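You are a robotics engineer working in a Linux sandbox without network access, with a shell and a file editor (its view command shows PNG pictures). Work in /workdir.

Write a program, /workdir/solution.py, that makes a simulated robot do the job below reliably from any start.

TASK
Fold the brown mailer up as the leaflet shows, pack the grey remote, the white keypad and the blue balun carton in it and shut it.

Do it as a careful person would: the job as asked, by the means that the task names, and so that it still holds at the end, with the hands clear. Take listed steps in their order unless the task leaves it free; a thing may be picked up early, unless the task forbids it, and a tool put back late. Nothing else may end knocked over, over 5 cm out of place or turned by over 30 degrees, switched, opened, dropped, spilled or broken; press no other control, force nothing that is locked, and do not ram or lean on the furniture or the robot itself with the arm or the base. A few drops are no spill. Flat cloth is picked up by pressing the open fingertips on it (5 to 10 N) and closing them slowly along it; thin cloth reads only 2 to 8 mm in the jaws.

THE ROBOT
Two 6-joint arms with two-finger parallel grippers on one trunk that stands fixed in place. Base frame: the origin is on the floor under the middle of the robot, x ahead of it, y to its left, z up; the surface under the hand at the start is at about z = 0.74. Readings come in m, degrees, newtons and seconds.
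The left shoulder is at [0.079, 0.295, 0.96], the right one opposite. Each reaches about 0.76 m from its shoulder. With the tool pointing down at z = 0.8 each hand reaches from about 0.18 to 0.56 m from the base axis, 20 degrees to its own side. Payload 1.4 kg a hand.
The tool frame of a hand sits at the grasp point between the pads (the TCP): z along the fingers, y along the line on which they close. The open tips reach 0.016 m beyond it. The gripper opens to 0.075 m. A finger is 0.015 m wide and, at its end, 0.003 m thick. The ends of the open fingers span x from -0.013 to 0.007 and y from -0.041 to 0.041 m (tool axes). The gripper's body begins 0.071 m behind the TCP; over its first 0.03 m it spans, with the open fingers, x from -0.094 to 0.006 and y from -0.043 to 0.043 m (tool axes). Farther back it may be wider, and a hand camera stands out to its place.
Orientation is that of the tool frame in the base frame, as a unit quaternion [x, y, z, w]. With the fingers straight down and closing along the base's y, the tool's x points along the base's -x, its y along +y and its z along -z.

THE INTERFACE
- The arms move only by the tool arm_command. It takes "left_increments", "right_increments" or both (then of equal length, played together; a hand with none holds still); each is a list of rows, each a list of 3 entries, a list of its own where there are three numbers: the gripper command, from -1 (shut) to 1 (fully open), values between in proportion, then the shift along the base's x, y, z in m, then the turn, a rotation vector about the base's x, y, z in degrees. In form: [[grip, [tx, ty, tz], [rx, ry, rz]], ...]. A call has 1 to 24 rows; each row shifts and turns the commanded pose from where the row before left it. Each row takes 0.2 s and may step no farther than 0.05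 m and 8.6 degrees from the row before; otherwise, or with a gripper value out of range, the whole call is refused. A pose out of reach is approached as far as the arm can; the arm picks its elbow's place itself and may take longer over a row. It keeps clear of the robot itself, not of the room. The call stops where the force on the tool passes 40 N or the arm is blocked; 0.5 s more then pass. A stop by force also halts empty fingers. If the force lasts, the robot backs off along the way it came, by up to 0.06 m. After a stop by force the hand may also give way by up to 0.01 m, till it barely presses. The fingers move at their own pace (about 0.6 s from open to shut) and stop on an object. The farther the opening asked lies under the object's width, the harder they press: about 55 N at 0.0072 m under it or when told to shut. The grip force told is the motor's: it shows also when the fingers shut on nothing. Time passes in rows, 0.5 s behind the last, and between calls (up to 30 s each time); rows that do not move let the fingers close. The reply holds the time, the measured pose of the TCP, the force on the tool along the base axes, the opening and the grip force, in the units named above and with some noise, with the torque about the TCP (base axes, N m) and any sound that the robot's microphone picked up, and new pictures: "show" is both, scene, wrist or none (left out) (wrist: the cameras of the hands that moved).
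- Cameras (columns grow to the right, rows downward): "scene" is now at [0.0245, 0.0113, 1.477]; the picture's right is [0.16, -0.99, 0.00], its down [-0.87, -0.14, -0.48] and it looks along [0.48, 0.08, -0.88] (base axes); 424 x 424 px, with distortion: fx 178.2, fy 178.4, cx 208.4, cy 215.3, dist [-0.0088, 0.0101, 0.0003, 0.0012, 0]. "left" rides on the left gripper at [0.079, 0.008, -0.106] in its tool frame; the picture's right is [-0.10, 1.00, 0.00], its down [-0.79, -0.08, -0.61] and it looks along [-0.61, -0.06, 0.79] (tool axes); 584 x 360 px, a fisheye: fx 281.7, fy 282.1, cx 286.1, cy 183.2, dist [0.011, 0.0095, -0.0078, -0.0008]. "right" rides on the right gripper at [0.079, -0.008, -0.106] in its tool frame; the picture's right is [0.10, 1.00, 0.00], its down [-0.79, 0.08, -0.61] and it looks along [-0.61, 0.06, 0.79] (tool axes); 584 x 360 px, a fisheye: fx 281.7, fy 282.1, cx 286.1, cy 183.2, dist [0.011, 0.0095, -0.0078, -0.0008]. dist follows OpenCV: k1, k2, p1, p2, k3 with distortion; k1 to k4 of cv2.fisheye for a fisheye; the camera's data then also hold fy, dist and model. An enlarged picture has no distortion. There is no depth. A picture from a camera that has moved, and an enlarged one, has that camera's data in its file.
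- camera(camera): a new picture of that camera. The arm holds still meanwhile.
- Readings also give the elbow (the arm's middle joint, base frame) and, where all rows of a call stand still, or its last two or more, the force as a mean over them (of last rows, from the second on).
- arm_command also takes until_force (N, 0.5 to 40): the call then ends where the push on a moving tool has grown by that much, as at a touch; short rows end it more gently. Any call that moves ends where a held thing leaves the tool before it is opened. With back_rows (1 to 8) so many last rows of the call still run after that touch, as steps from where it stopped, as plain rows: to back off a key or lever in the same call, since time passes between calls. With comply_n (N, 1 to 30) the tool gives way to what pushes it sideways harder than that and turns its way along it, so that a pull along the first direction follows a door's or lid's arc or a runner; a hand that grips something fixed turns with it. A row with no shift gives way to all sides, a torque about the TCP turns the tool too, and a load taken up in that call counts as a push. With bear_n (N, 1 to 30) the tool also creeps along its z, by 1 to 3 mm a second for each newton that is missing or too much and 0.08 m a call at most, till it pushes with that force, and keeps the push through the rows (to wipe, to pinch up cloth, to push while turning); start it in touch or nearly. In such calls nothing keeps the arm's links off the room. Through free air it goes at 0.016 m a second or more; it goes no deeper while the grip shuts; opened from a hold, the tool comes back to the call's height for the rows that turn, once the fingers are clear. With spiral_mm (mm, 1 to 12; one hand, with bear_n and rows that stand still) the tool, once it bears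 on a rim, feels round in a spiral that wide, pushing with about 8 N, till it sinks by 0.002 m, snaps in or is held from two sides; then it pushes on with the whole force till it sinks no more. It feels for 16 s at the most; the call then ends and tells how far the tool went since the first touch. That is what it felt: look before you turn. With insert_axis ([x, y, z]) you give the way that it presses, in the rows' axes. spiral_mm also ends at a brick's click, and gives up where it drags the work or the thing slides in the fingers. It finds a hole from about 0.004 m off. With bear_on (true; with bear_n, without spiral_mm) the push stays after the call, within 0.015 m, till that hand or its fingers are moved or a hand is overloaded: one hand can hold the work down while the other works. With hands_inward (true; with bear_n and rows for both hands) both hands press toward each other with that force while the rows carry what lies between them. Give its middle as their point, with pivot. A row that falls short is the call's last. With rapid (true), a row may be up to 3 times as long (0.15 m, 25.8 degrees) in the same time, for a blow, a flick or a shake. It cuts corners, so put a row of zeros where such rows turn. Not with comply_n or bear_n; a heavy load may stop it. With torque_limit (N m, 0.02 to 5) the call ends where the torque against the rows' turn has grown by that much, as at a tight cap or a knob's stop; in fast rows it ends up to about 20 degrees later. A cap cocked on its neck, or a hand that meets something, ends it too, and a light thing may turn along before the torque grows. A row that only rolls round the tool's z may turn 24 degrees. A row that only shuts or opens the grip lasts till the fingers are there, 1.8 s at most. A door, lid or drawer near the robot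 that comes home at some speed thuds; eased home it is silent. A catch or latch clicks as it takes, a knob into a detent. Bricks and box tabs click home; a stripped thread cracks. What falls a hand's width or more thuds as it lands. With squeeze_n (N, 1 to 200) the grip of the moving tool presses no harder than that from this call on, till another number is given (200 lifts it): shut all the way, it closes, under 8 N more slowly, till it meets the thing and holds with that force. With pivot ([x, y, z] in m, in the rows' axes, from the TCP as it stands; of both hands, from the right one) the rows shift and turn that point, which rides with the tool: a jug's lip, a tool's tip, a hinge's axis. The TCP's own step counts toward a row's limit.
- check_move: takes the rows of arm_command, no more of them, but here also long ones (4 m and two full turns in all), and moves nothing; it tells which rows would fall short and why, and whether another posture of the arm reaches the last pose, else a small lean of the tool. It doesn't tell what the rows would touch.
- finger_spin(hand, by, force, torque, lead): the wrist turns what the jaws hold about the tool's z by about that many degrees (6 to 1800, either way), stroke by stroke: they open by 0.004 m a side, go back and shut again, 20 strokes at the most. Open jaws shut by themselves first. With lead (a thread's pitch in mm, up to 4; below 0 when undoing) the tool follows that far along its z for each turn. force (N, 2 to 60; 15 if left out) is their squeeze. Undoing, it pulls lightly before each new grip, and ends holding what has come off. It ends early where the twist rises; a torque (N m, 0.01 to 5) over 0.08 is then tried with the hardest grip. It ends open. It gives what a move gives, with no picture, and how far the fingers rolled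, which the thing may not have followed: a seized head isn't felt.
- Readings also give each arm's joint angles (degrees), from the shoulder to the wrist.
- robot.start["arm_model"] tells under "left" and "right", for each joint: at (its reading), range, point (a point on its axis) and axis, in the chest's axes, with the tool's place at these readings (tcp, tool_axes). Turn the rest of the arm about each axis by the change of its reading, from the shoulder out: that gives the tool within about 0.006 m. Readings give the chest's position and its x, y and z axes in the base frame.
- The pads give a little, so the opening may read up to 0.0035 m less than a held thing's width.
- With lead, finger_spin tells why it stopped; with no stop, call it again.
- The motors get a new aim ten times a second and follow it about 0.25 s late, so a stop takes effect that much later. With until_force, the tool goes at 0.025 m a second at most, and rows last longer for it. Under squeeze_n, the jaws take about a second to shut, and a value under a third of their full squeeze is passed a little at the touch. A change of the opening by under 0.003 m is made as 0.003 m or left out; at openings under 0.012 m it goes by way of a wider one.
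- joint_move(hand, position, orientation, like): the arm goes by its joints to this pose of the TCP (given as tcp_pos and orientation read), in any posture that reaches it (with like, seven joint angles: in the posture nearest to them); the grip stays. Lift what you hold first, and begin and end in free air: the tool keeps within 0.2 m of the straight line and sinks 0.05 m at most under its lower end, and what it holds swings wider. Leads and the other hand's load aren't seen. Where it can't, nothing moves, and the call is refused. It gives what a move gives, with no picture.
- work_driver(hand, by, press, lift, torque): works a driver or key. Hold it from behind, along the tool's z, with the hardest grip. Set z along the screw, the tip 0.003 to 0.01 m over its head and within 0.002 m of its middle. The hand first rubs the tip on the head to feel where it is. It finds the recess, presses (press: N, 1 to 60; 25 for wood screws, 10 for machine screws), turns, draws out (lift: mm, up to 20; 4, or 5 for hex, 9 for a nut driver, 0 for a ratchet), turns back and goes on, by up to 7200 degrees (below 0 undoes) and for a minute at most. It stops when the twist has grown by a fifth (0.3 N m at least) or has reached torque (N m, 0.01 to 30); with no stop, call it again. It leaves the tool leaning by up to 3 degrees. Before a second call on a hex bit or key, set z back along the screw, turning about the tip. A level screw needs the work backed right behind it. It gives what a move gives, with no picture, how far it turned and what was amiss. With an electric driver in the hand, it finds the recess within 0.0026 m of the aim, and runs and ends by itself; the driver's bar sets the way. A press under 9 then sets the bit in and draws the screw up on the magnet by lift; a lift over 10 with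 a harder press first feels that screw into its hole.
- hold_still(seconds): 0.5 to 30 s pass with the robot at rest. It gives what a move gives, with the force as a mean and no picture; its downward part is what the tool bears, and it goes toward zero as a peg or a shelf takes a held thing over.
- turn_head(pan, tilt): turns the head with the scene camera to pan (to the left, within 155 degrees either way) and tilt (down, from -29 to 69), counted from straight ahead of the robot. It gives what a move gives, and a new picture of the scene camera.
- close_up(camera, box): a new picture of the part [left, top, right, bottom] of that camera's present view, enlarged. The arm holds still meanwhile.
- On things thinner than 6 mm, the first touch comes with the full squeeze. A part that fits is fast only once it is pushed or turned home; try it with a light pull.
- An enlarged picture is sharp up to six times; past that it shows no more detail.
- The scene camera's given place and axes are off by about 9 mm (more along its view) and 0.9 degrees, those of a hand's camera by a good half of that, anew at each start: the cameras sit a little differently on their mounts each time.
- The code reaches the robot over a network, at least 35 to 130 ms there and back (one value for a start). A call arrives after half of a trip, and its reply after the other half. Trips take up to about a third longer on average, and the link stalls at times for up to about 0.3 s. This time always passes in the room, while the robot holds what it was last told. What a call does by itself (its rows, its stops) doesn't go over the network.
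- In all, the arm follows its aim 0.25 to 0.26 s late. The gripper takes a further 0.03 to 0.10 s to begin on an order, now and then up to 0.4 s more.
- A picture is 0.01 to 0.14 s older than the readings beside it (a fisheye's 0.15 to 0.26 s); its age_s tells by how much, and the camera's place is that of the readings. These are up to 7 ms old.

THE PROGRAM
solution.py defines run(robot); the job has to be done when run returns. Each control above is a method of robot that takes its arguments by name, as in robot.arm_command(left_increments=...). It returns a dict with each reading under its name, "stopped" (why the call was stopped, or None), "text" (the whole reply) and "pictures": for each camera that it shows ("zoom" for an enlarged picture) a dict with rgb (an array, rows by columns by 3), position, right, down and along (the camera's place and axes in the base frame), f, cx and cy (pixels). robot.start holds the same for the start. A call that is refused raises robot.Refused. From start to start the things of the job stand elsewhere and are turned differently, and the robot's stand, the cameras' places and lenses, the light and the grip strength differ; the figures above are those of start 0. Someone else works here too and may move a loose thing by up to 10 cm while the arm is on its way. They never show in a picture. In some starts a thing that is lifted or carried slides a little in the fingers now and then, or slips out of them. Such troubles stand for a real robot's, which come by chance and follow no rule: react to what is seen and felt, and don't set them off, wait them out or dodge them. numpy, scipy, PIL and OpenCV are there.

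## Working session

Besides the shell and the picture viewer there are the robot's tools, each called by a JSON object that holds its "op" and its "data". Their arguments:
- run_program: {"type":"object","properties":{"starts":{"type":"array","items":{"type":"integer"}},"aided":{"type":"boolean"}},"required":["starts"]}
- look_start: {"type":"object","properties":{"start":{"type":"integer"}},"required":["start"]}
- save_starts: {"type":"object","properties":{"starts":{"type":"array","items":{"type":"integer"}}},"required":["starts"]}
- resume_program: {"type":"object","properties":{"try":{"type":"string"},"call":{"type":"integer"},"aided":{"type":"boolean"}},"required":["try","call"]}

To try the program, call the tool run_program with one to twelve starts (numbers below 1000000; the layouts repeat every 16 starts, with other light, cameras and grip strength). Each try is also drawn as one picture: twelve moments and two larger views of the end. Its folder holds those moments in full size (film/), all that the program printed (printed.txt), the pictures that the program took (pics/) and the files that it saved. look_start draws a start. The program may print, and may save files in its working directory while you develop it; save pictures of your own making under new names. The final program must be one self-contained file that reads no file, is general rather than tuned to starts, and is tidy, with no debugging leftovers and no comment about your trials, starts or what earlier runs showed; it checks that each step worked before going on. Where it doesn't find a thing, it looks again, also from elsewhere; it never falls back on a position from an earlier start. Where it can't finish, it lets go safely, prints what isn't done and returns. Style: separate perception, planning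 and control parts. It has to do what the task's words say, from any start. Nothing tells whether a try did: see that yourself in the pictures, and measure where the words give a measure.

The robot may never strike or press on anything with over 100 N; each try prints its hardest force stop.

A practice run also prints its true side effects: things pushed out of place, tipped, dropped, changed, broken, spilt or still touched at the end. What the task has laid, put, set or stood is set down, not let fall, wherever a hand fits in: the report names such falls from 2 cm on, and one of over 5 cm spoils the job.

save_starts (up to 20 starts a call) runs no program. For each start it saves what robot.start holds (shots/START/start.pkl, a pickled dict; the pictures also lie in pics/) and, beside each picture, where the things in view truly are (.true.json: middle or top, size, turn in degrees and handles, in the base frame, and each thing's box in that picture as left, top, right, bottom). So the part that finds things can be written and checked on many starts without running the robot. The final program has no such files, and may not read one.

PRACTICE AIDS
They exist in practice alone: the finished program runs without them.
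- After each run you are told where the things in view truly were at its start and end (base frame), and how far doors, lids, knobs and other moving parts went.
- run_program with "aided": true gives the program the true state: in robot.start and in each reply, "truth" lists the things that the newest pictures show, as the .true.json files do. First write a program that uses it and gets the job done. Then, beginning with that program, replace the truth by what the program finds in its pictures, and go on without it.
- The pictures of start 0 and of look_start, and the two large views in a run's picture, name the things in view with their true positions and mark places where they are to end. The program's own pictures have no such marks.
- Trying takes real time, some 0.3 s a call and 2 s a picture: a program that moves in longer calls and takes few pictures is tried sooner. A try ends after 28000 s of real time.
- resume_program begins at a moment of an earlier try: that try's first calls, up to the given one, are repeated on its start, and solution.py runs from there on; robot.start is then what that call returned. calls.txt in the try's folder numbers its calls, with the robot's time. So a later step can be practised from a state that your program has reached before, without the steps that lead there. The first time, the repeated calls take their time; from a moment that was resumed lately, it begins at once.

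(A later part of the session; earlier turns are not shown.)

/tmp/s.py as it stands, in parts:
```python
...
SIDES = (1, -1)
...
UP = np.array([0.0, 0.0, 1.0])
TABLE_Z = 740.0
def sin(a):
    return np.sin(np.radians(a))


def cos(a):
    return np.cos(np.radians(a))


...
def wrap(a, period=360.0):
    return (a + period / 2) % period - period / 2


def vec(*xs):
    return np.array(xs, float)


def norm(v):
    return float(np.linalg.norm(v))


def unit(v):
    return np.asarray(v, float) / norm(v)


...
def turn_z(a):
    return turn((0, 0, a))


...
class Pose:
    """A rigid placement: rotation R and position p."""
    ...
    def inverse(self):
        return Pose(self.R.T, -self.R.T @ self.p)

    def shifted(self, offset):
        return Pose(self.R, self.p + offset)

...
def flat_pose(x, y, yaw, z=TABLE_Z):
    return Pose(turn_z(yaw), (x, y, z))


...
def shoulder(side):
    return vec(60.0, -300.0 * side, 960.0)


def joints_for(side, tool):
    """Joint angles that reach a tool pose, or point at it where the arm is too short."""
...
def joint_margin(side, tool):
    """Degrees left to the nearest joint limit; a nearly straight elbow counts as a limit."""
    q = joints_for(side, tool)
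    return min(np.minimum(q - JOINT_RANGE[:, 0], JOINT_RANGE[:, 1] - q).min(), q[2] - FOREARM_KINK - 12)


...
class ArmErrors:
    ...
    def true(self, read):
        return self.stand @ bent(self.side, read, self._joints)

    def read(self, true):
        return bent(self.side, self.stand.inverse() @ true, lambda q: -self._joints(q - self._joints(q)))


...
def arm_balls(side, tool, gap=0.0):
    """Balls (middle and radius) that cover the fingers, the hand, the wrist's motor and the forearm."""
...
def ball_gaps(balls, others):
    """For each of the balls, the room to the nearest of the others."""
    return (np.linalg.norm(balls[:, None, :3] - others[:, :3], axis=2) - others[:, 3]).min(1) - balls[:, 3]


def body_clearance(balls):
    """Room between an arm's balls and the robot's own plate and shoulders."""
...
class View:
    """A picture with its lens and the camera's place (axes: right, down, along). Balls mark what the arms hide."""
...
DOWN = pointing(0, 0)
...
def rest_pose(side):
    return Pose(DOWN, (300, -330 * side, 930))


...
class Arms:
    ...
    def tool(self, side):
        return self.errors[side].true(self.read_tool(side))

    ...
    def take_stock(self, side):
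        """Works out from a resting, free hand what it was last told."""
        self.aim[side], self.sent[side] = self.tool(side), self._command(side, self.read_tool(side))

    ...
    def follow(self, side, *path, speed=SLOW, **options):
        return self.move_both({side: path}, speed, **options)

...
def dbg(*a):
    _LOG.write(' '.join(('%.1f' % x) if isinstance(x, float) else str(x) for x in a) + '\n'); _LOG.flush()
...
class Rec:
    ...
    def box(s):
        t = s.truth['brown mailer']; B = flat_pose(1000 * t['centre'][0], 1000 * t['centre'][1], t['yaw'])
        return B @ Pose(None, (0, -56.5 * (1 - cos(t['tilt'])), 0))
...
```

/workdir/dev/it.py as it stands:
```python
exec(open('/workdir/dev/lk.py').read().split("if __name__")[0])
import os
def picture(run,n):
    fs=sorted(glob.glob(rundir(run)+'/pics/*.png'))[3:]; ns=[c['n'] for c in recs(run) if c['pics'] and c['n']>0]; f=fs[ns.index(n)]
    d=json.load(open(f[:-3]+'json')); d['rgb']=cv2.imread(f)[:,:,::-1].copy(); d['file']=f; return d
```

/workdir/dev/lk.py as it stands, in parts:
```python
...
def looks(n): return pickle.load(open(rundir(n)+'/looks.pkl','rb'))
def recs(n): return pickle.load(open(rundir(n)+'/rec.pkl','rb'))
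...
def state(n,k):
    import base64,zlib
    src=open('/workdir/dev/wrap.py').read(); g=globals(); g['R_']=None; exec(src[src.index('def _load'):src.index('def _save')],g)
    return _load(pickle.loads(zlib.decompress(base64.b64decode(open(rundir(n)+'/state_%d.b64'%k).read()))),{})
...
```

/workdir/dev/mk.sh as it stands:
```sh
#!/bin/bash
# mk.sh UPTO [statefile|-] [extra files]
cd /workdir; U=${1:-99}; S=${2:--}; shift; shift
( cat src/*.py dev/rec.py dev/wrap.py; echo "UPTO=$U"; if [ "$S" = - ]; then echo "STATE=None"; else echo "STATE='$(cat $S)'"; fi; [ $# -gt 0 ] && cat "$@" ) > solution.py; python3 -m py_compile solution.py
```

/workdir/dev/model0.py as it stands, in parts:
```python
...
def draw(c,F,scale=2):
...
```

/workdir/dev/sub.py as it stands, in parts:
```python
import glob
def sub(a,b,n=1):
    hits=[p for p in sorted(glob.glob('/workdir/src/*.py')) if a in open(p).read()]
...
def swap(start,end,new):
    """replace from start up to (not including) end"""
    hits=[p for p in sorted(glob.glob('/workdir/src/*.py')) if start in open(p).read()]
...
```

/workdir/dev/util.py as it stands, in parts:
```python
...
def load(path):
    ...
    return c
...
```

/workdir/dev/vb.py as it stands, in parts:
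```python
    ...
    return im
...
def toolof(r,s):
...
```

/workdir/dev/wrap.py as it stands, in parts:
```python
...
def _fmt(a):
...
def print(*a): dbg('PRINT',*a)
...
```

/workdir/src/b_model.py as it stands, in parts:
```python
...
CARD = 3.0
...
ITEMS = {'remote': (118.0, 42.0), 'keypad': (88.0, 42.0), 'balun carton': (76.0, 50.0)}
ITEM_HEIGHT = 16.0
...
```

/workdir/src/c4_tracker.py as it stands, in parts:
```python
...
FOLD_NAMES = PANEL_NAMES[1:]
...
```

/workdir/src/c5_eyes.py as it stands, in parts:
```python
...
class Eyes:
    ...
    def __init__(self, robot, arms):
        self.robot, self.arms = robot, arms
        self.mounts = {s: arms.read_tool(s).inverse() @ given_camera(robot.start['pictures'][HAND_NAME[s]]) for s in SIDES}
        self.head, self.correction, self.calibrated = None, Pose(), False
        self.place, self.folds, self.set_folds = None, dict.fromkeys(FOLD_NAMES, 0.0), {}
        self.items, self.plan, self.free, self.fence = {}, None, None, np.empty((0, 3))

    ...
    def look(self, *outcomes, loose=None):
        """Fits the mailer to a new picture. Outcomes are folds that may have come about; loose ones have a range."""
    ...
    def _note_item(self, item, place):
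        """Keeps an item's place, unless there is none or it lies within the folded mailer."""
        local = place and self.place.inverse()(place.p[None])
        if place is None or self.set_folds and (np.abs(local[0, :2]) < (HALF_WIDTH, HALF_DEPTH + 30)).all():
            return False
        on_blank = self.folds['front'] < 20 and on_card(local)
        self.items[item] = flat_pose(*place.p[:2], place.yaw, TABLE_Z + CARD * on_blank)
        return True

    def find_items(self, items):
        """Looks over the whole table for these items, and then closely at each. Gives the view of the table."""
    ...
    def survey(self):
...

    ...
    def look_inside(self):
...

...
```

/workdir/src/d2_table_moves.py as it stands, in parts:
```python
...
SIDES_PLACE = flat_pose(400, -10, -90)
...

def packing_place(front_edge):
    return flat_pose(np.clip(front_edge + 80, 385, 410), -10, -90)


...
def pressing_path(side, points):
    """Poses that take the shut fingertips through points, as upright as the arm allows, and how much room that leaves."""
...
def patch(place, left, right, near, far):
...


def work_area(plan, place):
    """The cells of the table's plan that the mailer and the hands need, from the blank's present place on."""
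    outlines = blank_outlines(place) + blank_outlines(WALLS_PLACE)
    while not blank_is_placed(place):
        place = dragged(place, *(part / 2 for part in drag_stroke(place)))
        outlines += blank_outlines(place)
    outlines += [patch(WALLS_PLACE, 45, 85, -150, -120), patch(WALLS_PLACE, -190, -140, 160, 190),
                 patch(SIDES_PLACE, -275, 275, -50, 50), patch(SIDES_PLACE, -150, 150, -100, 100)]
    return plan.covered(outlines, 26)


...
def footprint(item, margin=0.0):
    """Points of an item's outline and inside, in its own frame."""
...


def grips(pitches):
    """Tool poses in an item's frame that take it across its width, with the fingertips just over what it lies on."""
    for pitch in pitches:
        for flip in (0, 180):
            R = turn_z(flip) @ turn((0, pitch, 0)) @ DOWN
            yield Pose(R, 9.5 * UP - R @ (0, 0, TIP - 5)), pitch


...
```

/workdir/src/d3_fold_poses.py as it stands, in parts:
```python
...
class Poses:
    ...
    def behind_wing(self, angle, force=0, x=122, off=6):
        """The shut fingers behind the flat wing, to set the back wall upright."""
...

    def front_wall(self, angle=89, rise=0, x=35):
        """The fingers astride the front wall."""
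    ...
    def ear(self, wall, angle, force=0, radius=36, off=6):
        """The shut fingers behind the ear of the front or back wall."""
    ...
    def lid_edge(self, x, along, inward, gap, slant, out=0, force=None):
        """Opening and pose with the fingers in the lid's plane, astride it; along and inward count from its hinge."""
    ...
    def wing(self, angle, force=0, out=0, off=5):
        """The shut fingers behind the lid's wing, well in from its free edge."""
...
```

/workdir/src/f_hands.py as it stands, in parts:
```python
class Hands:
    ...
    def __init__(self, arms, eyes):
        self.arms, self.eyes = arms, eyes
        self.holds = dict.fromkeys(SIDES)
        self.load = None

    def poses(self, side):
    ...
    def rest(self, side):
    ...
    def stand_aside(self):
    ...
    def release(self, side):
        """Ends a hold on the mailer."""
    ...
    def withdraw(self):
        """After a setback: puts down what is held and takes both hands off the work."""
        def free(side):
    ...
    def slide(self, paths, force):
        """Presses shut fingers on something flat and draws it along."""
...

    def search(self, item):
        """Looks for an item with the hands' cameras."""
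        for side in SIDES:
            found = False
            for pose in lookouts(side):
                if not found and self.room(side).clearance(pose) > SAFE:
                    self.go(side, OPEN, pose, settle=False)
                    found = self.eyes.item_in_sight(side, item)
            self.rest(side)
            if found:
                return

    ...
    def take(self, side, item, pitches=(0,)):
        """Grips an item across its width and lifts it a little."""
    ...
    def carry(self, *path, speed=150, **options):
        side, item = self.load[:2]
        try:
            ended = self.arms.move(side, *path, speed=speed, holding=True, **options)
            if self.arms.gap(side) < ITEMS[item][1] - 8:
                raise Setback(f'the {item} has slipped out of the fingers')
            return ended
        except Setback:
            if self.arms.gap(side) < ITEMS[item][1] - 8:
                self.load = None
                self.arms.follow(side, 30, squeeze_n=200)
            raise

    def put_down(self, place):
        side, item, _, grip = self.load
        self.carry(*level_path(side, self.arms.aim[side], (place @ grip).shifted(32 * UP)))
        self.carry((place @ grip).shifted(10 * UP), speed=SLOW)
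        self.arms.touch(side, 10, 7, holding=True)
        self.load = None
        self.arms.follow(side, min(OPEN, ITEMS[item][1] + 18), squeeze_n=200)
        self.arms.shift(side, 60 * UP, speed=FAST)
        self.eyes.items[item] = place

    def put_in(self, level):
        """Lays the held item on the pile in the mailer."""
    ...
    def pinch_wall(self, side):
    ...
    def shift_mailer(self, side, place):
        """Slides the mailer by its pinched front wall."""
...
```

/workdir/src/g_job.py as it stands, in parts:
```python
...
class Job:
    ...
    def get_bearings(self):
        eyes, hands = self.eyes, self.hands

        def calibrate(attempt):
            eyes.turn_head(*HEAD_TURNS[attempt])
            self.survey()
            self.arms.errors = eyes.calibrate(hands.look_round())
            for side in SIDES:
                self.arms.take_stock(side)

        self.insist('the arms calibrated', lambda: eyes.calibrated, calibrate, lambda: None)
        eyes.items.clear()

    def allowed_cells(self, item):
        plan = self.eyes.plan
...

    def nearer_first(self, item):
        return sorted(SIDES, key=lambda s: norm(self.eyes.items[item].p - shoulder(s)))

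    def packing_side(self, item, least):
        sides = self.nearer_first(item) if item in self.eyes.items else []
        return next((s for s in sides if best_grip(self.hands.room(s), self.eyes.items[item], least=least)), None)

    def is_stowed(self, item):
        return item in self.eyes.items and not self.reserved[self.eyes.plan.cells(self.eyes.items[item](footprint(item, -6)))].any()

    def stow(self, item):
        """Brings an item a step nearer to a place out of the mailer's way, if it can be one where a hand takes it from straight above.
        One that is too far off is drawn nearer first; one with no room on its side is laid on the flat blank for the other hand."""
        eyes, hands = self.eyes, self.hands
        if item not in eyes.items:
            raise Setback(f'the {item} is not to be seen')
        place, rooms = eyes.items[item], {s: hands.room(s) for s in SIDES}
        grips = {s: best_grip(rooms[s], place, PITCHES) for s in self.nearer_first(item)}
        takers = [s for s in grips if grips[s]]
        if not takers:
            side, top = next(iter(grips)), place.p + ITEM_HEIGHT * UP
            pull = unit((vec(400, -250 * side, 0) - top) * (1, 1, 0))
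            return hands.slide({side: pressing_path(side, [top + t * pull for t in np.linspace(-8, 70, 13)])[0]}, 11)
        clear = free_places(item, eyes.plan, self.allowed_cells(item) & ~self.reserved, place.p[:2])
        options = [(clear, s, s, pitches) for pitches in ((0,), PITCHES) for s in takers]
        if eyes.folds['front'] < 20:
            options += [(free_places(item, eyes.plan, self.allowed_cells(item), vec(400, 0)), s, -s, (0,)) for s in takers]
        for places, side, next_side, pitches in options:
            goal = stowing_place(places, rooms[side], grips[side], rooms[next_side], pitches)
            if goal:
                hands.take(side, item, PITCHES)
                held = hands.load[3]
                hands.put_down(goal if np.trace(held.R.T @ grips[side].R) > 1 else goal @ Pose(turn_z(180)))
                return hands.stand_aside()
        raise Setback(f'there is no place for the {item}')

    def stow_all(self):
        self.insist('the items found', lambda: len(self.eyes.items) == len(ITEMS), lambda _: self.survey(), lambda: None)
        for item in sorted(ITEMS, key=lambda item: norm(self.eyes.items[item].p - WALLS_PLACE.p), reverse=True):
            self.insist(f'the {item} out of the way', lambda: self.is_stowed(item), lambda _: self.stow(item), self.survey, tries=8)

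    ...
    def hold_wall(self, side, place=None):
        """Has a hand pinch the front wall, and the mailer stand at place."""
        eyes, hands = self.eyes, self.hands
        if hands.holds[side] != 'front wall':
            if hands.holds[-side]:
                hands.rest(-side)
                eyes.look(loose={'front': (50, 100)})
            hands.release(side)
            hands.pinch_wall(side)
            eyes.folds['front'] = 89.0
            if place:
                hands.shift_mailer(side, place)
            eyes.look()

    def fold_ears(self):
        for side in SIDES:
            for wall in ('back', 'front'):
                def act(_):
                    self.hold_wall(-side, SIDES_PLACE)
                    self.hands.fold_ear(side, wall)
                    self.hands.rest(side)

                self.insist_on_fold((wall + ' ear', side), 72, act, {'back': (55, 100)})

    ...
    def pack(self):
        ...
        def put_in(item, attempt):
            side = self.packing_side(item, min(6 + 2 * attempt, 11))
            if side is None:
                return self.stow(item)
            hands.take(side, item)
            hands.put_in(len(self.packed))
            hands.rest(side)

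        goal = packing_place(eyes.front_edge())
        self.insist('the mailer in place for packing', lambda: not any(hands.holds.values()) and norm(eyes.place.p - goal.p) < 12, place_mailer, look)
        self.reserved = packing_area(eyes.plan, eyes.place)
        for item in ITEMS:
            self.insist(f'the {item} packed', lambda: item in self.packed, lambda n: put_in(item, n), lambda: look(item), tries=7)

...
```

```bash
cd /workdir && python3 - <<'E'
exec(open('/workdir/dev/lk.py').read().split("if __name__")[0])
k,job,G,*_=state('122_start145',208)
R={c['n']:c for c in recs('122_start145')}
L=[L for L in looks('122_start145') if L['n']==215][0]; P,f=Pose(*L['out'][:2]),L['out'][2]
for n in (214,216,217):
    rd=R[n]['r']; print(n,{k:v for k,v in rd.items() if k.startswith('right') or 'leant' in k}, rd['left_tcp_pos'])
print(len(R[216]['kw']['right_increments']))
T=job.arms.errors[1].true(toolof(R[216]['r'],1)); TL=job.arms.errors[-1].true(toolof(R[216]['r'],-1))
b=arm_balls(1,T); F=job.eyes.fence
print(np.c_[b,cKDTree(F).query(b[:,:3])[0]-b[:,3],b[:,2]-740-b[:,3],ball_gaps(b,arm_balls(-1,TL))][-10:])
print(F[::15][:,:2].T)
for a in (-15,-22):
    po=Poses(1,P,f).ear('back',a,radius=85); print(a,joints_for(1,po),joint_margin(1,po))
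print(joints_for(1,rest_pose(1)))
E
python3 - <<'E'
exec(open('/workdir/dev/it.py').read())
cv2.imwrite('/workdir/pics/m.png',np.hstack([cv2.resize(picture('122_start145',n)['rgb'][:,:,::-1],(560,560)) for n in [c['n'] for c in recs('122_start145') if c['pics'] and 0<c['n']<4][1:2]+[222]]))
E
```

```text
214 {'right_tcp_pos': [0.2977, -0.33, 0.9307], 'right_orientation': [0.028, 1.0, 0.003, -0.005], 'right_ft_force': [2.2, 0.3, -0.3], 'right_moment': [0.03, -0.01, -0.08], 'right_finger_gap': 0.0, 'right_finger_force': 46.1, 'right_joint angles': [-6.8, 4.2, 0.0, 111.5, 64.8, 89.7, -3.6], 'right_elbow': [0.0989, -0.3049, 1.2232]} [0.3443, 0.0222, 0.7828]
216 {'right_tcp_pos': [0.5042, -0.2017, 0.7716], 'right_orientation': [-0.076, 0.913, 0.399, -0.035], 'right_ft_force': [8.1, -1.9, -2.1], 'right_moment': [0.03, 0.03, 0.03], 'right_finger_gap': 0.0, 'right_finger_force': 46.4, 'right_joint angles': [-1.6, 78.2, 0.0, 38.7, 75.3, 44.1, -16.3], 'right_elbow': [0.338, -0.3079, 1.0141], "right joints allow a turn about the tool's z of": [140.0, -100.0], 'the right forearm leant on something, up to 19 N': ''} [0.3434, 0.022, 0.7829]
217 {'right_tcp_pos': [0.512, -0.2328, 0.8084], 'right_orientation': [-0.075, 0.918, 0.389, -0.025], 'right_ft_force': [9.4, -0.8, -3.0], 'right_moment': [0.09, -0.05, -0.07], 'right_finger_gap': 0.0, 'right_finger_force': 45.3, 'right_joint angles': [-4.9, 79.7, 0.0, 26.6, 87.0, 45.6, -19.6], 'right_elbow': [0.3389, -0.324, 1.007], 'right hand out of reach, approached as far as the arm can': 'row 6 (row 6: joint 4 at its end (1 is at the shoulder); short by 0.014 m and 0.0 degrees)', "right joints allow a turn about the tool's z of": [140.0, -100.0]} [0.3434, 0.022, 0.7829]
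8
[[ 559.97 -267.54  842.12   33.     49.44   69.12  287.62]
 [ 484.31 -297.98  854.36   14.    124.28  100.36  298.67]
 [ 437.62 -303.89  850.05   28.    155.76   82.05  278.7 ]
 [ 567.17 -311.33  883.98   42.     12.47  101.98  315.9 ]
 [ 611.17 -312.63  874.62   40.    -24.63   94.62  343.49]
 [ 583.01 -311.98  956.24   42.     -2.92  174.24  329.94]
 [ 521.74 -310.58  971.17   42.     57.57  189.17  302.78]
 [ 460.47 -309.17  986.09   42.    118.33  204.09  285.16]
 [ 399.2  -307.77 1001.01   42.    179.4   219.01  278.6 ]
 [ 337.93 -306.37 1015.93   42.    240.65  233.93  283.55]]
[[ 620.  620.  620.  620.  620.  620.  620.  620.  620.  620.  620.  620.  620.  620.  620.  620.  620.  620.  620.  620.  620.  620.  858.  858.  858.  858.  858.  858.  858.  858.  858.  858.
   858.  858.  858.  858.  858.  858.  858.  858.  858.  858.  858.  858.  858.  858.  858.  858.  858.  858.  858.  858.  858.  858.  858.  858.  858.  706.  702.  702.  702.  702.  706.  730.
   758.  440.  460.  500.  540.  560.  600.  640.  660.  440.  480.  500.  540.  580.  600.  640.  680.]
 [-660. -644. -628. -612. -596. -580. -564. -548. -532. -516. -500. -484. -468. -452. -436. -420. -404. -388. -372. -356. -340. -324. -308. -292. -276. -260. -244. -228. -212. -196. -180. -164.
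  -148. -132. -116. -100.  -84.  -68.  -52.  -36.  -20.   -4.   12.   28.   44.   60.   76.   92.  108.  124.  140.  156.  172.  188.  204.  220.  236.  252.  268.  284.  300.  316.  332.  348.
   364. -820. -820. -820. -820. -820. -820. -820. -820.  528.  528.  528.  528.  528.  528.  528.  528.]]
-15 [ -1.84  77.13  43.16  74.29  41.44 -19.09] 13.705097052972292
-22 [ -1.35  81.56  34.14  78.34  41.32 -18.37] 8.375139118878444
[ -6.03   4.12 111.82  64.06  90.    -6.03]
```

View /workdir/pics/m.png

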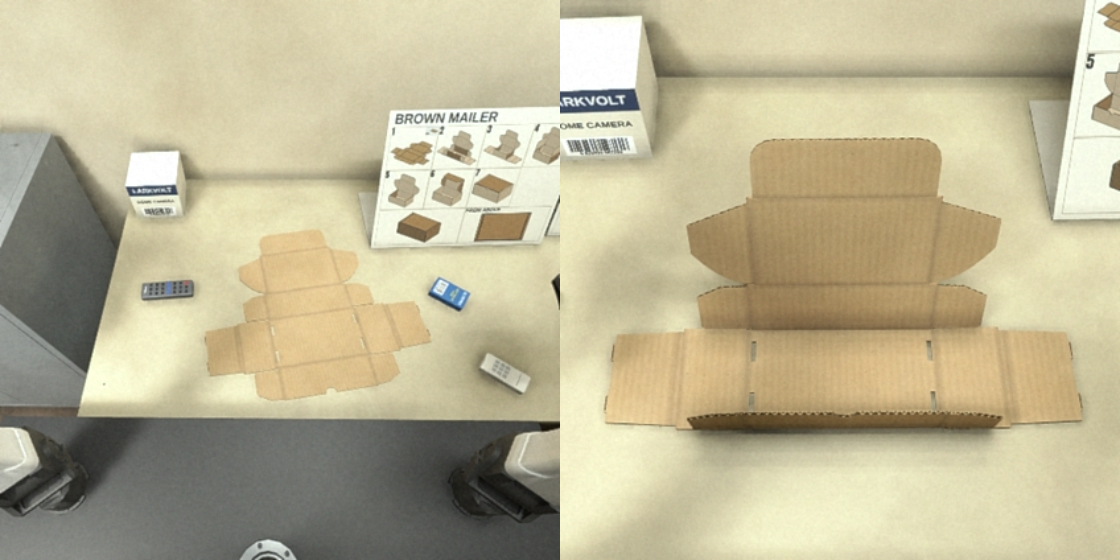

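```bash
cd /workdir && python3 - <<'E'
exec(open('/workdir/dev/it.py').read())
n=[c['n'] for c in recs('122_start145') if c['pics'] and 0<c['n']<4][1]
v=View(picture('122_start145',n)); S=v.rgb.shape[0]/560
for u,w in ((371,247),(548,243),(362,193),(300,180)):
    d=v.camera.R@np.r_[(np.array([u,w])*S-v.centre)/v.focus,1]; print(v.camera.p+d*(740-v.camera.p[2])/d[2])
for c in recs('122_start145')[:3]: pass
import json
for s in range(16):
    for f in glob.glob('/workdir/shots/%d/pics/*scene*.true.json'%s):
        T=json.load(open(f)); T=T if isinstance(T,list) else list(T.values())[0]
        print(s,[(t['name'],t['centre'],t.get('size'),t.get('yaw'),t.get('tilt')) for t in T if 'leaflet' in t['name'] or 'camera' in t['name'].lower()])
E
grep -l "leant" runs/*/log.txt; grep -h "leant" runs/1[012]*/log.txt
```

```text
[ 618.78 -289.36  740.  ]
[ 631.59 -744.03  740.  ]
[ 810.34 -293.87  740.  ]
[ 862.53 -123.31  740.  ]
runs/043_start8/log.txt
runs/045_start8/log.txt
runs/065_start8/log.txt
runs/102_start87/log.txt
runs/102_start92/log.txt
runs/122_start145/log.txt
  NOTE 235 the right forearm leant on something, up to 7 N : 
  NOTE 259 the left forearm leant on something, up to 19 N : 
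  NOTE 271 the left forearm leant on something, up to 37 N : 
  NOTE 284 the left forearm leant on something, up to 26 N : 
  NOTE 298 the left forearm leant on something, up to 21 N : 
  NOTE 299 the left forearm leant on something, up to 6 N : 
  NOTE 216 the right forearm leant on something, up to 19 N : Traceback (most recent call last):
  File "<stdin>", line 11, in <module>
TypeError: 'float' object is not iterable
```

```bash
cd /workdir && python3 - <<'E'
exec(open('/workdir/dev/it.py').read())
n=[c['n'] for c in recs('122_start145') if c['pics'] and 0<c['n']<4][1]
v=View(picture('122_start145',n)); S=v.rgb.shape[0]/560
for u,w in ((390,111),):
    d=v.camera.R@np.r_[(np.array([u,w])*S-v.centre)/v.focus,1]; print(v.camera.p+d*(-287-v.camera.p[1])/d[1])
import json
for s in range(16):
    for f in glob.glob('/workdir/shots/%d/pics/*scene*.true.json'%s):
        T=json.load(open(f)); T=[x for x in T.values() if isinstance(x,list) and x and isinstance(x[0],dict)][0] if isinstance(T,dict) else T
        print(s,[(t['name'][:14],t.get('centre'),t.get('size'),t.get('yaw'),t.get('tilt')) for t in T if 'leaflet' in t['name'] or 'carton' in t['name'].lower() and 'balun' not in t['name']])
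E
```

```text
[ 784.   -287.    997.93]
0 []
1 []
2 []
3 []
4 []
5 []
6 []
7 []
8 []
9 []
10 []
11 []
12 []
13 []
14 []
15 []
```

```bash
cd /workdir && python3 - <<'E'
exec(open('/workdir/dev/lk.py').read().split("if __name__")[0])
import os
seen={}
for d in sorted(glob.glob('/workdir/runs/1[012]*_start*')):
    if not os.path.exists(d+'/state_0.b64'): continue
    n=d.split('/')[-1]; ks=sorted(int(f.split('_')[-1][:-4]) for f in glob.glob(d+'/state_*.b64'))
    try: k,job,G,nn,tr,an=state(n,ks[-1])
    except Exception as e: continue
    s=int(n.split('start')[1])%16
    if s in seen or 'leaflet' not in tr: continue
    seen[s]={k:(t.get('centre'),t.get('size'),t.get('yaw'),t.get('tilt')) for k,t in tr.items() if 'leaflet' in k or 'cam' in k or 'box' in k}
for s in sorted(seen): print(s,seen[s])
print([k for k in tr if 'wall' not in k and 'ear' not in k])
E
```

```text
0 {'leaflet': ([0.781, -0.24, 0.873], [0.42, 0.193, 0.265], -93.0, 0)}
1 {'leaflet': ([0.703, -0.463, 0.873], [0.42, 0.193, 0.265], -88.0, 0)}
2 {'leaflet': ([0.839, -0.289, 0.873], [0.42, 0.193, 0.265], -94.0, 0)}
3 {'leaflet': ([0.752, -0.354, 0.873], [0.42, 0.193, 0.265], -84.0, 0)}
4 {'leaflet': ([0.706, -0.351, 0.873], [0.42, 0.193, 0.265], -98.0, 0)}
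5 {'leaflet': ([0.73, -0.293, 0.873], [0.42, 0.193, 0.265], -90.0, 0)}
6 {'leaflet': ([0.747, -0.334, 0.873], [0.42, 0.193, 0.265], -95.0, 0)}
7 {'leaflet': ([0.715, -0.39, 0.873], [0.42, 0.193, 0.265], -84.0, 0)}
8 {'leaflet': ([0.69, -0.416, 0.873], [0.42, 0.193, 0.265], -101.0, 0)}
9 {'leaflet': ([0.796, -0.395, 0.873], [0.42, 0.193, 0.265], -91.0, 0)}
10 {'leaflet': ([0.717, -0.447, 0.873], [0.42, 0.193, 0.265], -93.0, 0)}
11 {'leaflet': ([0.792, -0.446, 0.873], [0.42, 0.193, 0.265], -92.0, 0)}
12 {'leaflet': ([0.807, -0.496, 0.873], [0.42, 0.193, 0.265], -96.0, 0)}
13 {'leaflet': ([0.759, -0.293, 0.873], [0.42, 0.193, 0.265], -90.0, 0)}
14 {'leaflet': ([0.837, -0.41, 0.873], [0.42, 0.193, 0.265], -90.0, 0)}
15 {'leaflet': ([0.75, -0.423, 0.873], [0.42, 0.193, 0.265], -88.0, 0)}
['brown mailer', 'grey remote', 'inside', 'white keypad', 'blue balun carton', 'emitter', 'ribbed block', 'right lid wing', 'burnt emitter', 'lid', 'tuck flap', 'left lid wing', 'leaflet']
```

```bash
cd /workdir && cat > dev/lf.py <<'E'
exec(open('/workdir/dev/lk.py').read().split("if __name__")[0])
import os
LF={0:(781,-240,-93),1:(703,-463,-88),2:(839,-289,-94),3:(752,-354,-84),4:(706,-351,-98),5:(730,-293,-90),6:(747,-334,-95),7:(715,-390,-84),8:(690,-416,-101),9:(796,-395,-91),10:(717,-447,-93),11:(792,-446,-92),12:(807,-496,-96),13:(759,-293,-90),14:(837,-410,-90),15:(750,-423,-88)}
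def clear(balls,lay):
    q=flat_pose(*LF[lay]).inverse()(balls[:,:3])   # x along width, y away from robot
    d=np.stack([np.abs(q[:,0])-210,np.abs(q[:,1])-96.5,q[:,2]-265],-1); box=np.linalg.norm(np.maximum(d,0),axis=1)+np.minimum(d.max(1),0)
    board=-(q[:,1]+88)*cos(32)+q[:,2]*sin(32); board=np.hypot(np.maximum(board,0),np.maximum(d[:,0],0))
    return box-balls[:,3],board-balls[:,3]
if __name__=='__main__':
  for pat in sys.argv[1:]:
    for d in sorted(glob.glob('/workdir/runs/%s*'%pat)):
        n=d.split('/')[-1]; lay=int(n.split('start')[1])%16; out=[]
        try: R=recs(n)
        except Exception: continue
        for c in R:
            if 'right_tcp_pos' in c['r']:
                b=arm_balls(1,toolof(c['r'],1),1000*c['r']['right_finger_gap']); box,board=clear(b,lay); le=[k[-7:] for k in c['r'] if 'leant' in k and 'right' in k]
                out.append((round(box.min()),int(box.argmin())-len(b),round(board.min()),c['n'],*le))
        print(n,sorted(out)[:3],[o for o in out if len(o)>4])
E
python3 dev/lf.py 102 109 116 121 122 | cut -c1-200; grep -B3 -A2 leant runs/102_start87/log.txt | cut -c1-160;  grep -B2 -A2 leant runs/102_start92/log.txt | head -12| cut -c1-160
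```

```text
102_start85 [(-15, -6, 86, 102), (-14, -6, 53, 221), (-13, -6, 55, 222)] []
102_start87 [(-45, -6, 25, 233), (-45, -6, 25, 234), (-43, -6, 25, 235, ' to 7 N')] [(-43, -6, 25, 235, ' to 7 N')]
102_start90 [(-20, -6, 52, 289), (-18, -6, 53, 285), (-17, -6, 53, 286)] []
102_start91 [(45, -6, 154, 497), (47, -6, 112, 500), (47, -6, 134, 505)] []
102_start92 [(146, -6, 239, 250), (147, -6, 198, 254), (147, -6, 198, 255)] []
102_start94 [(65, -6, 142, 600), (66, -15, 98, 577), (66, -6, 144, 602)] []
109_start106 [(-20, -6, 49, 283), (-19, -6, 50, 282), (-19, -6, 50, 284)] []
109_start108 [(83, -6, 140, 291), (84, -6, 140, 288), (84, -6, 140, 290)] []
109_start88 [(-37, -6, 35, 195), (-36, -6, 36, 194), (-35, -6, 35, 192)] []
109_start89 [(50, -6, 110, 236), (50, -6, 110, 237), (51, -6, 111, 234)] []
109_start93 [(22, -6, 89, 194), (24, -6, 87, 190), (24, -6, 87, 191)] []
109_start95 [(5, -6, 69, 243), (6, -6, 70, 246), (6, -6, 71, 244)] []
116_start112 [(22, -6, 94, 639), (23, -6, 96, 638), (25, -6, 99, 637)] []
116_start113 [(-39, -6, 32, 224), (-38, -6, 33, 223), (-38, -6, 33, 225)] []
116_start114 [(36, -16, 77, 536), (38, -16, 76, 535), (41, -16, 106, 533)] []
116_start115 [(8, -16, 67, 243), (8, -16, 67, 244), (8, -16, 68, 246)] []
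116_start116 [(-38, -6, 39, 249), (-36, -6, 38, 252), (-36, -6, 40, 250)] []
116_start118 [(1, -6, 68, 281), (3, -6, 68, 280), (3, -6, 68, 288)] []
121_start133 [(-10, -6, 56, 206), (-10, -6, 56, 209), (-10, -6, 57, 210)] []
121_start135 [(-42, -6, 24, 236), (-39, -6, 28, 237), (-39, -6, 29, 239)] []
121_start136 [(-34, -6, 38, 238), (-33, -6, 36, 235), (-33, -6, 39, 239)] []
121_start137 [(54, -6, 112, 248), (55, -6, 115, 249), (56, -6, 113, 251)] []
121_start139 [(291, -6, 413, 0), (291, -6, 413, 1), (354, -6, 466, 2)] []
121_start142 [(65, -15, 97, 579), (68, -15, 97, 578), (68, -15, 98, 577)] []
122_start139 [(48, -6, 108, 278), (49, -6, 109, 282), (50, -6, 109, 281)] []
122_start144 [(24, -6, 118, 143), (26, -6, 89, 142), (26, -6, 95, 141)] []
122_start145 [(-54, -6, 41, 217), (-51, -6, 24, 216, 'to 19 N'), (-48, -6, 26, 232)] [(-51, -6, 24, 216, 'to 19 N')]
122_start147 [(-8, -6, 54, 248), (-6, -6, 57, 249), (-6, -6, 58, 252)] []
122_start150 [(-7, -6, 63, 273), (-7, -6, 63, 276), (-6, -6, 63, 274)] []
122_start154 [(-30, -6, 42, 275), (-29, -6, 42, 278), (-29, -6, 43, 276)] []
> pinch_wall -1 #223-228 t379 
> shift_mailer -1 (400,-10,-90) #228-229 t381 
  look #230  (407,-9,-89) q0.98 err -0,1,-0.1 back=81/80 lid=0/8
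  NOTE 235 the right forearm leant on something, up to 7 N : 
> fold_ear 1 back #230-239 t407 
  look #241  (404,-12,-90) q0.98 err 0,1,-0.6 back=75/75 lid=0/8 bearR=89/88
  look #258  (441,18,-58) q0.90 err -0,0,0.1 back=47/46
  STOP 259 stopped in row 9 (left hand): the arm was blocked; the commanded pose is now the measured 
  NOTE 259 the left forearm leant on something, up to 19 N : 
> fold_back #258-259 SETBACK stopped in row 9 (left hand): the arm was blocked; the commanded pose is now the measured one
PRINT Setback, the back folded: stopped in row 9 (left hand): the arm was blocked; the commanded pose is now the measured one
--
  look #270  (441,18,-58) q0.90 err -0,1,0.1 back=47/46
  STOP 271 stopped in row 9 (left hand): the arm was blocked; the commanded pose is now the measured 
  NOTE 271 the left forearm leant on something, up to 37 N : 
> fold_back #270-271 SETBACK stopped in row 9 (left hand): the arm was blocked; the commanded pose is now the measured one
PRINT Setback, the back folded: stopped in row 9 (left hand): the arm was blocked; the commanded pose is now the measured one
--
```

```bash
cd /workdir && python3 - <<'E'
__name__='x'
exec(open('/workdir/dev/lf.py').read())
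def rep(name,side,po,gap=0):
    b=arm_balls(side,po,gap); print('%-22s board %4.0f  maxx %4.0f at y %4.0f z %4.0f margin %3.0f body %3.0f'%(name,min(clear(b,l)[1].min() for l in LF),(b[:,0]+b[:,3]).max(),*b[(b[:,0]+b[:,3]).argmax(),1:3],joint_margin(side,po),body_clearance(b)))
f=dict.fromkeys(FOLD_NAMES,0.); f.update(back=76,front=89)
for P in (flat_pose(405,-10,-89),flat_pose(400,-10,-97),flat_pose(395,-10,-99)):
    print(P.p,P.yaw); p=Poses(1,P,f)
    rep('ear before',1,p.ear('back',-22,radius=85)); rep('ear behind',1,p.ear('back',-22,off=12)); rep('ear 148',1,p.ear('back',148,2.5)); rep('ear 90',1,p.ear('back',90,2.5)); rep('ear out',1,p.ear('back',60,radius=80))
    rep('behind wing',1,p.behind_wing(70,x=200,off=20)); rep('behind wing2',1,p.behind_wing(70,off=20)); rep('left hold',-1,Poses(-1,P,f).front_wall())
f.update(back=89,lid=-3)
p=Poses(1,flat_pose(410,-10,-89),f); rep('wing',1,p.wing(-15,out=56)); rep('wing2',1,p.wing(-10,off=12)); rep('tuck',1,p.lid_edge(25,157,-27,56,60,out=90)[1],56)
E
```

```text
[405. -10. 740.] -89.0
ear before             board   18  maxx  657 at y -309 z  865 margin   5 body 245
ear behind             board   30  maxx  644 at y -258 z  871 margin  24 body 231
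ear 148                board  173  maxx  470 at y -163 z  862 margin  34 body 127
ear 90                 board  160  maxx  480 at y -191 z  858 margin  43 body 106
ear out                board  157  maxx  480 at y -287 z  909 margin  46 body  92
behind wing            board  123  maxx  599 at y -305 z 1027 margin  34 body 303
behind wing2           board  131  maxx  596 at y -220 z 1034 margin  45 body 296
left hold              board  275  maxx  416 at y   68 z  955 margin  53 body 123
[400. -10. 740.] -97.0
ear before             board   54  maxx  609 at y -332 z  870 margin  34 body 199
ear behind             board   61  maxx  603 at y -278 z  877 margin  38 body 192
ear 148                board  192  maxx  443 at y -168 z  862 margin  25 body 111
ear 90                 board  186  maxx  449 at y -198 z  858 margin  33 body  86
ear out                board  192  maxx  443 at y -224 z  858 margin  37 body  59
behind wing            board  153  maxx  551 at y -319 z 1031 margin  45 body 255
behind wing2           board  146  maxx  558 at y -234 z 1038 margin  48 body 259
left hold              board  278  maxx  428 at y   76 z  951 margin  55 body 124
[395. -10. 740.] -99.0
ear before             board   67  maxx  593 at y -336 z  871 margin  38 body 184
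ear behind             board   72  maxx  588 at y -282 z  878 margin  38 body 179
ear 148                board  199  maxx  433 at y -169 z  862 margin  23 body 103
ear 90                 board  195  maxx  438 at y -199 z  858 margin  30 body  77
ear out                board  203  maxx  430 at y -225 z  858 margin  33 body  48
behind wing            board  164  maxx  535 at y -321 z 1032 margin  45 body 237
behind wing2           board  154  maxx  545 at y -236 z 1039 margin  49 body 247
left hold              board  281  maxx  427 at y   77 z  951 margin  55 body 120
wing                   board   75  maxx  646 at y -327 z  956 margin   3 body 244
wing2                  board   85  maxx  635 at y -268 z  964 margin  20 body 233
tuck                   board  166  maxx  624 at y -243 z 1133 margin -12 body 359
```

```bash
cd /workdir && python3 - <<'E'
exec(open('/workdir/dev/sub.py').read())
sub("""def packing_place(front_edge):""","""def ears_place(side):
    \"\"\"Turned so that the arm need not reach as far for the back ear.\"\"\"
    return SIDES_PLACE @ Pose(turn_z(-7 * side))


def packing_place(front_edge):""")
sub("""patch(SIDES_PLACE, -275, 275, -50, 50), patch(SIDES_PLACE, -150, 150, -100, 100)]""",
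"""patch(SIDES_PLACE, -275, 275, -50, 50), patch(SIDES_PLACE, -150, 150, -100, 100), patch(ears_place(1), -235, 235, -45, 45)]""")
sub("""                    self.hold_wall(-side, SIDES_PLACE)
                    self.hands.fold_ear""","""                    self.hold_wall(-side, ears_place(side))
                    self.hands.fold_ear""")
swap("""        if hands.holds[side] != 'front wall':
            if hands.holds[-side]:""","""    def fold_ears(self):""","""        fresh = hands.holds[side] != 'front wall'
        if fresh:
            if hands.holds[-side]:
                hands.rest(-side)
                eyes.look(loose={'front': (50, 100)})
            hands.release(side)
            hands.pinch_wall(side)
            eyes.folds['front'] = 89.0
        if fresh or place and abs(wrap(place.yaw - eyes.place.yaw)) > 4:
            if place:
                hands.shift_mailer(side, place)
            eyes.look()

""")
# heaps
sub("""def grips(pitches):""","""def item_gap(item, places):
    \"\"\"The room between an item and the nearest of the others (name: place); under 0 where they overlap.\"\"\"
    others = [place(footprint(other)) for other, place in places.items() if other != item]
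    return min([np.inf] + [(np.abs(places[item].inverse()(points)[:, :2]) - np.array(ITEMS[item]) / 2).max(1).min() for points in others])


def parting_pull(item, places, plan, free, reserved):
    \"\"\"The shift that takes an item well away from the others, and keeps it on the table and out of the mailer's way.\"\"\"
    def merit(shift):
        goal = places[item].shifted(shift)
        cells = plan.cells(goal(footprint(item, 15)))
        reach = min(norm((goal.p - shoulder(side))[:2]) for side in SIDES)
        return min(item_gap(item, {**places, item: goal}), 50) + 400 * free[cells].mean() - 80 * reserved[cells].mean() - 0.1 * reach

    return max((80 * vec(cos(a), sin(a), 0) for a in range(0, 360, 20)), key=merit)


def grips(pitches):""")
sub("""        self.items, self.plan, self.free, self.fence = {}, None, None, np.empty((0, 3))""",
"""        self.items, self.last_places, self.fallen = {}, {}, None
        self.plan, self.free, self.fence = None, None, np.empty((0, 3))""")
sub("""        self.items[item] = flat_pose(*place.p[:2], place.yaw, TABLE_Z + CARD * on_blank)
        return True
""","""        self.items[item] = self.last_places[item] = flat_pose(*place.p[:2], place.yaw, TABLE_Z + CARD * on_blank)
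        return True

    def note_fall(self, item, held):
        \"\"\"Notes where an item was held when it slipped.\"\"\"
        self.fallen, self.last_places[item] = item, flat_pose(*held.p[:2], held.yaw)
""")
sub("""                self.load = None
                self.arms.follow(side, 30, squeeze_n=200)""","""                self.eyes.note_fall(item, self.arms.tool(side) @ grip.inverse())
                self.load = None
                self.arms.follow(side, 30, squeeze_n=200)""")
sub("""        side, item = self.load[:2]
        try:
            ended""","""        side, item, _, grip = self.load
        try:
            ended""")
sub("        self.eyes.items[item] = place\n","        self.eyes.items[item] = self.eyes.last_places[item] = place\n")
sub("""    def search(self, item):""","""    def draw(self, side, top, pull):
        \"\"\"Slides an item by a finger on its top.\"\"\"
        self.slide({side: pressing_path(side, [top + share * pull for share in np.linspace(-0.1, 1, 13)])[0]}, 11)

    def search(self, item):""")
sub("""            pull = unit((vec(400, -250 * side, 0) - top) * (1, 1, 0))
            return hands.slide({side: pressing_path(side, [top + t * pull for t in np.linspace(-8, 70, 13)])[0]}, 11)
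""","""            return hands.draw(side, top, 70 * unit((vec(400, -250 * side, 0) - top) * (1, 1, 0)))
""")
sub("""    def nearer_first(self, item):
        return sorted(SIDES, key=lambda s: norm(self.eyes.items[item].p - shoulder(s)))
""","""    def nearer_first(self, item):
        return sorted(SIDES, key=lambda s: norm(self.eyes.last_places[item].p - shoulder(s)))

    def part_items(self, attempt):
        \"\"\"Draws an item away from another on or against which it lies, the fallen one first. False where all lie apart.\"\"\"
        eyes = self.eyes
        places = {item: place for item, place in eyes.last_places.items() if item not in self.packed}
        crowded = [item for item in places if item_gap(item, places) < min(12 + 5 * attempt, 24)]
        if not crowded:
            return False
        item = eyes.fallen if eyes.fallen in crowded else crowded[0]
        pull = parting_pull(item, places, eyes.plan, eyes.free, self.reserved)
        side, eyes.last_places[item] = self.nearer_first(item)[0], places[item].shifted(pull / 2)
        self.hands.draw(side, places[item].p + 1.5 * ITEM_HEIGHT * UP, pull)
        return True
""")
sub("""    def stow(self, item):""","""    def stow(self, item, attempt):""")
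sub("""        eyes, hands = self.eyes, self.hands
        if item not in eyes.items:
            raise""","""        eyes, hands = self.eyes, self.hands
        if self.part_items(attempt):
            return
        if item not in eyes.items:
            raise""")
sub("lambda _: self.survey(), lambda: None)","self.part_items, self.survey)")
sub("lambda _: self.stow(item), self.survey, tries=8)","lambda n: self.stow(item, n), self.survey, tries=8)")
sub("""            if side is None:
                return self.stow(item)
            hands.take(side, item)
            hands.put_in(len(self.packed))
            hands.rest(side)
""","""            if side is None:
                self.stow(item, attempt)
            elif not self.part_items(attempt):
                hands.take(side, item)
                hands.put_in(len(self.packed))
                hands.rest(side)
""")
sub("        eyes.items.clear()\n","        eyes.items.clear()\n        eyes.last_places.clear()\n")
E
cat > dev/x_heap.py <<'E'
def body(job):
    e=job.eyes; e.last_places=dict(e.items); e.fallen=None; e.calibrated=True
    for side in SIDES: A.sent[side]=A.sent[side]
    A.reading=dict(A.reading,**{k:v for k,v in R_.start.items() if k not in('pictures','truth')})
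    for side in SIDES: A.take_stock(side)
    A.opening[1]=30.; e.note_fall('keypad',A.tool(1)@Pose(turn_z(0)@DOWN).inverse()); del e.items['keypad']; dbg(_fmt(e.last_places['keypad']))
    R_.n=466; job.hands.withdraw(); job.hands.stand_aside(); job.inside=e.look_inside(); e.find_items(['keypad','balun carton'])
    _G['k']=6; job.pack(); dbg('DONE')
E
sed -n 464,468p runs/122_start147/calls.txt | cut -c1-120; grep -n "" runs/122_start147/calls.txt | sed -n 1,3p | cut -c1-150; dev/mk.sh 99 runs/122_start147/state_449.b64 dev/x_heap.py
```

```text
464 796.4 s arm_command
465 799.7 s arm_command
466 800.7 s arm_command
467 803.7 s arm_command
468 805.3 s arm_command
1:1 1.1 s turn_head
2:2 3.9 s arm_command
3:3 3.9 s close_up
```

{"op": "resume_program", "data": {"try": "122_start147", "call": 466, "aided": true}}

```text
start 147: the program ran to its end; ended at 944 s after 108 calls; force stops 0; side effects: none; picture: runs/123_start147/film.png
truly, at the start (base frame, m): brown mailer middle [0.476, -0.051, 0.741], turned 18.0 degrees; grey remote middle [0.395, 0.393, 0.748], turned -116.0 degrees; brown mailer inside top [0.475, -0.047, 0.743], turned 18.0 degrees; white keypad middle [0.499, -0.242, 0.748], turned -148.0 degrees; blue balun carton middle [0.383, -0.35, 0.748], turned -160.0 degrees; brown mailer left lid wing middle [0.316, 0.086, 0.741], turned to 0.0 degrees (shut 90.0, open 0.0); brown mailer left back ear middle [0.335, -0.003, 0.741], turned to 0.0 degrees (shut 90.0, open 0.0); brown mailer left inner wall middle [0.281, -0.113, 0.741], turned to 0.0 degrees (shut 90.0, open 0.0); brown mailer left wall top middle [0.315, -0.102, 0.741], turned to 0.0 degrees (shut 90.0, open 0.0); brown mailer left outer wall middle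 [0.351, -0.091, 0.741], turned to -0.0 degrees (shut 90.0, open 0.0); brown mailer left front ear middle [0.389, -0.172, 0.741], turned to -0.0 degrees (shut 90.0, open 0.0); brown mailer lid middle [0.423, 0.119, 0.741], turned to -0.0 degrees (shut 90.0, open 0.0); brown mailer tuck flap middle [0.397, 0.2, 0.741], turned to -0.0 degrees (shut 90.0, open 0.0); brown mailer back wall middle [0.449, 0.035, 0.741], turned to -0.0 degrees (shut 90.0, open 0.0); brown mailer front wall middle [0.504, -0.136, 0.741], turned to 0.0 degrees (shut 90.0, open 0.0); brown mailer right lid wing middle [0.529, 0.153, 0.741], turned to 0.0 degrees (shut 90.0, open 0.0)
truly, at the end (base frame, m): brown mailer middle [0.392, -0.006, 0.741], turned -89.0 degrees; grey remote middle [0.403, -0.004, 0.751], turned -179.0 degrees; brown mailer inside top [0.396, -0.006, 0.743], turned -89.0 degrees; white keypad middle [0.399, -0.01, 0.767], turned -179.0 degrees; blue balun carton middle [0.403, -0.008, 0.783], turned -178.0 degrees; emitter middle [0.438, -0.63, 0.763], turned -90.0 degrees; ribbed block middle [0.438, -0.63, 0.748], turned -90.0 degrees; burnt emitter middle [0.548, -0.63, 0.763], turned -90.0 degrees; ribbed block middle [0.548, -0.63, 0.748], turned -90.0 degrees; floodlight housing middle [0.438, -0.81, 0.779], turned -90.0 degrees; brown mailer right lid wing middle [0.452, -0.117, 0.863], turned to 0.1 degrees (shut 90.0, open 0.0); brown mailer left lid wing middle [0.445, 0.107, 0.863], turned to 4.5 degrees (shut 90.0, open 0.0); brown mailer right wall top middle [0.394, -0.101, 0.808], turned to 90.6 degrees (shut 90.0, open 0.0); brown mailer right front ear middle [0.362, -0.102, 0.774], turned to 89.5 degrees (shut 90.0, open 0.0); brown mailer left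 wall top middle [0.39, 0.089, 0.809], turned to 89.3 degrees (shut 90.0, open 0.0); brown mailer right outer wall middle [0.394, -0.105, 0.775], turned to 89.6 degrees (shut 90.0, open 0.0)
truly, parts that move: brown mailer left lid wing turns from 90 (shut) to 0 (open) degrees: 0 at the start, -0.1 to 8.8 on the way, 4.5 at the end; brown mailer left back ear turns from 90 (shut) to 0 (open) degrees: 0 at the start, -17.1 to 142.8 on the way, 89.5 at the end; brown mailer left inner wall turns from 90 (shut) to 0 (open) degrees: 0 at the start, -0.1 to 101.1 on the way, 90.1 at the end; brown mailer left wall top turns from 90 (shut) to 0 (open) degrees: 0 at the start, -2 to 93 on the way, 89.3 at the end; brown mailer left outer wall turns from 90 (shut) to 0 (open) degrees: -0 at the start, -0.1 to 90.5 on the way, 89.6 at the end; brown mailer left front ear turns from 90 (shut) to 0 (open) degrees: -0 at the start, -0.1 to 160.5 on the way, 89.5 at the end; brown mailer lid turns from 90 (shut) to 0 (open) degrees: -0 at the start, -0.1 to 13.8 on the way, 0.5 at the end; brown mailer tuck flap turns from 90 (shut) to 0 (open) degrees: -0 at the start, -0 to 0.4 on the way, 0.2 at the end
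```

```bash
cd /workdir && cat runs/123*/log.txt | cut -c1-150 | grep -v None | head -60
```

```text
(397,-302,81)
> withdraw #466-468 t805 
  look #470  (388,-5,-88) q0.98 err 1,-1,0.9 lid=2/0?
  inside [4008, 152, 64]
-- the keypad packed #475
> slide  11 #475-483 t822 
> draw 1 [ 396.6 -302.1  764. ] [13.9 78.8  0. ] #475-483 t822 
  look #485  (389,-5,-88) q0.98 err 1,-0,0.9 lid=2/0?
  inside [3976, 36, 64]
  item #496 keypad (416,-282,75) err -5,2,3
> search keypad #490-497 t835 
> slide  11 #497-504 t846 
> draw 1 [ 416. -282.  764.] [61.3 51.4  0. ] #497-504 t846 
  look #506  (389,-5,-88) q0.98 err 1,-0,0.8 lid=2/0?
  inside [3968, 36, 64]
  item #508 keypad (436,-282,87) err 1,11,16
> slide  11 #509-516 t861 
> draw 1 [ 436. -282.  764.] [ 61.3 -51.4   0. ] #509-516 t861 
  look #518  (388,-5,-88) q0.98 err 1,-2,0.9 lid=3/0?
  inside [3972, 44, 64]
  item #520 keypad (504,-340,69) err 1,7,-5
  item #524 keypad (500,-334,75) err -4,1,1
  item #534 keypad (500,-340,75) err 2,3,1
> take 1 keypad #521-536 t882 
> put_in 1 #536-545 t900 
  look #548  (389,-5,-88) q0.98 err 1,-0,0.8 lid=2/0?
  inside [880, 3208, 0]
-- the balun carton packed #550
> take 1 balun carton #550-562 t922 
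> put_in 2 #562-570 t939 
  look #573  (389,-5,-88) q0.99 err 1,-1,0.8 lid=2/0?
  inside [1860, 1752, 1968]
DONE
```

```bash
cd /workdir && python3 - <<'E'
exec(open('/workdir/dev/sub.py').read())
sub("lambda: look(item), tries=7)","lambda: look(item), tries=9)")
sub("lambda n: self.stow(item, n), self.survey, tries=8)","lambda n: self.stow(item, n), self.survey, tries=10)")
sub("self.part_items, self.survey)","self.part_items, self.survey, tries=6)")
E
dev/mk.sh 99
```

```text
(no output)
```

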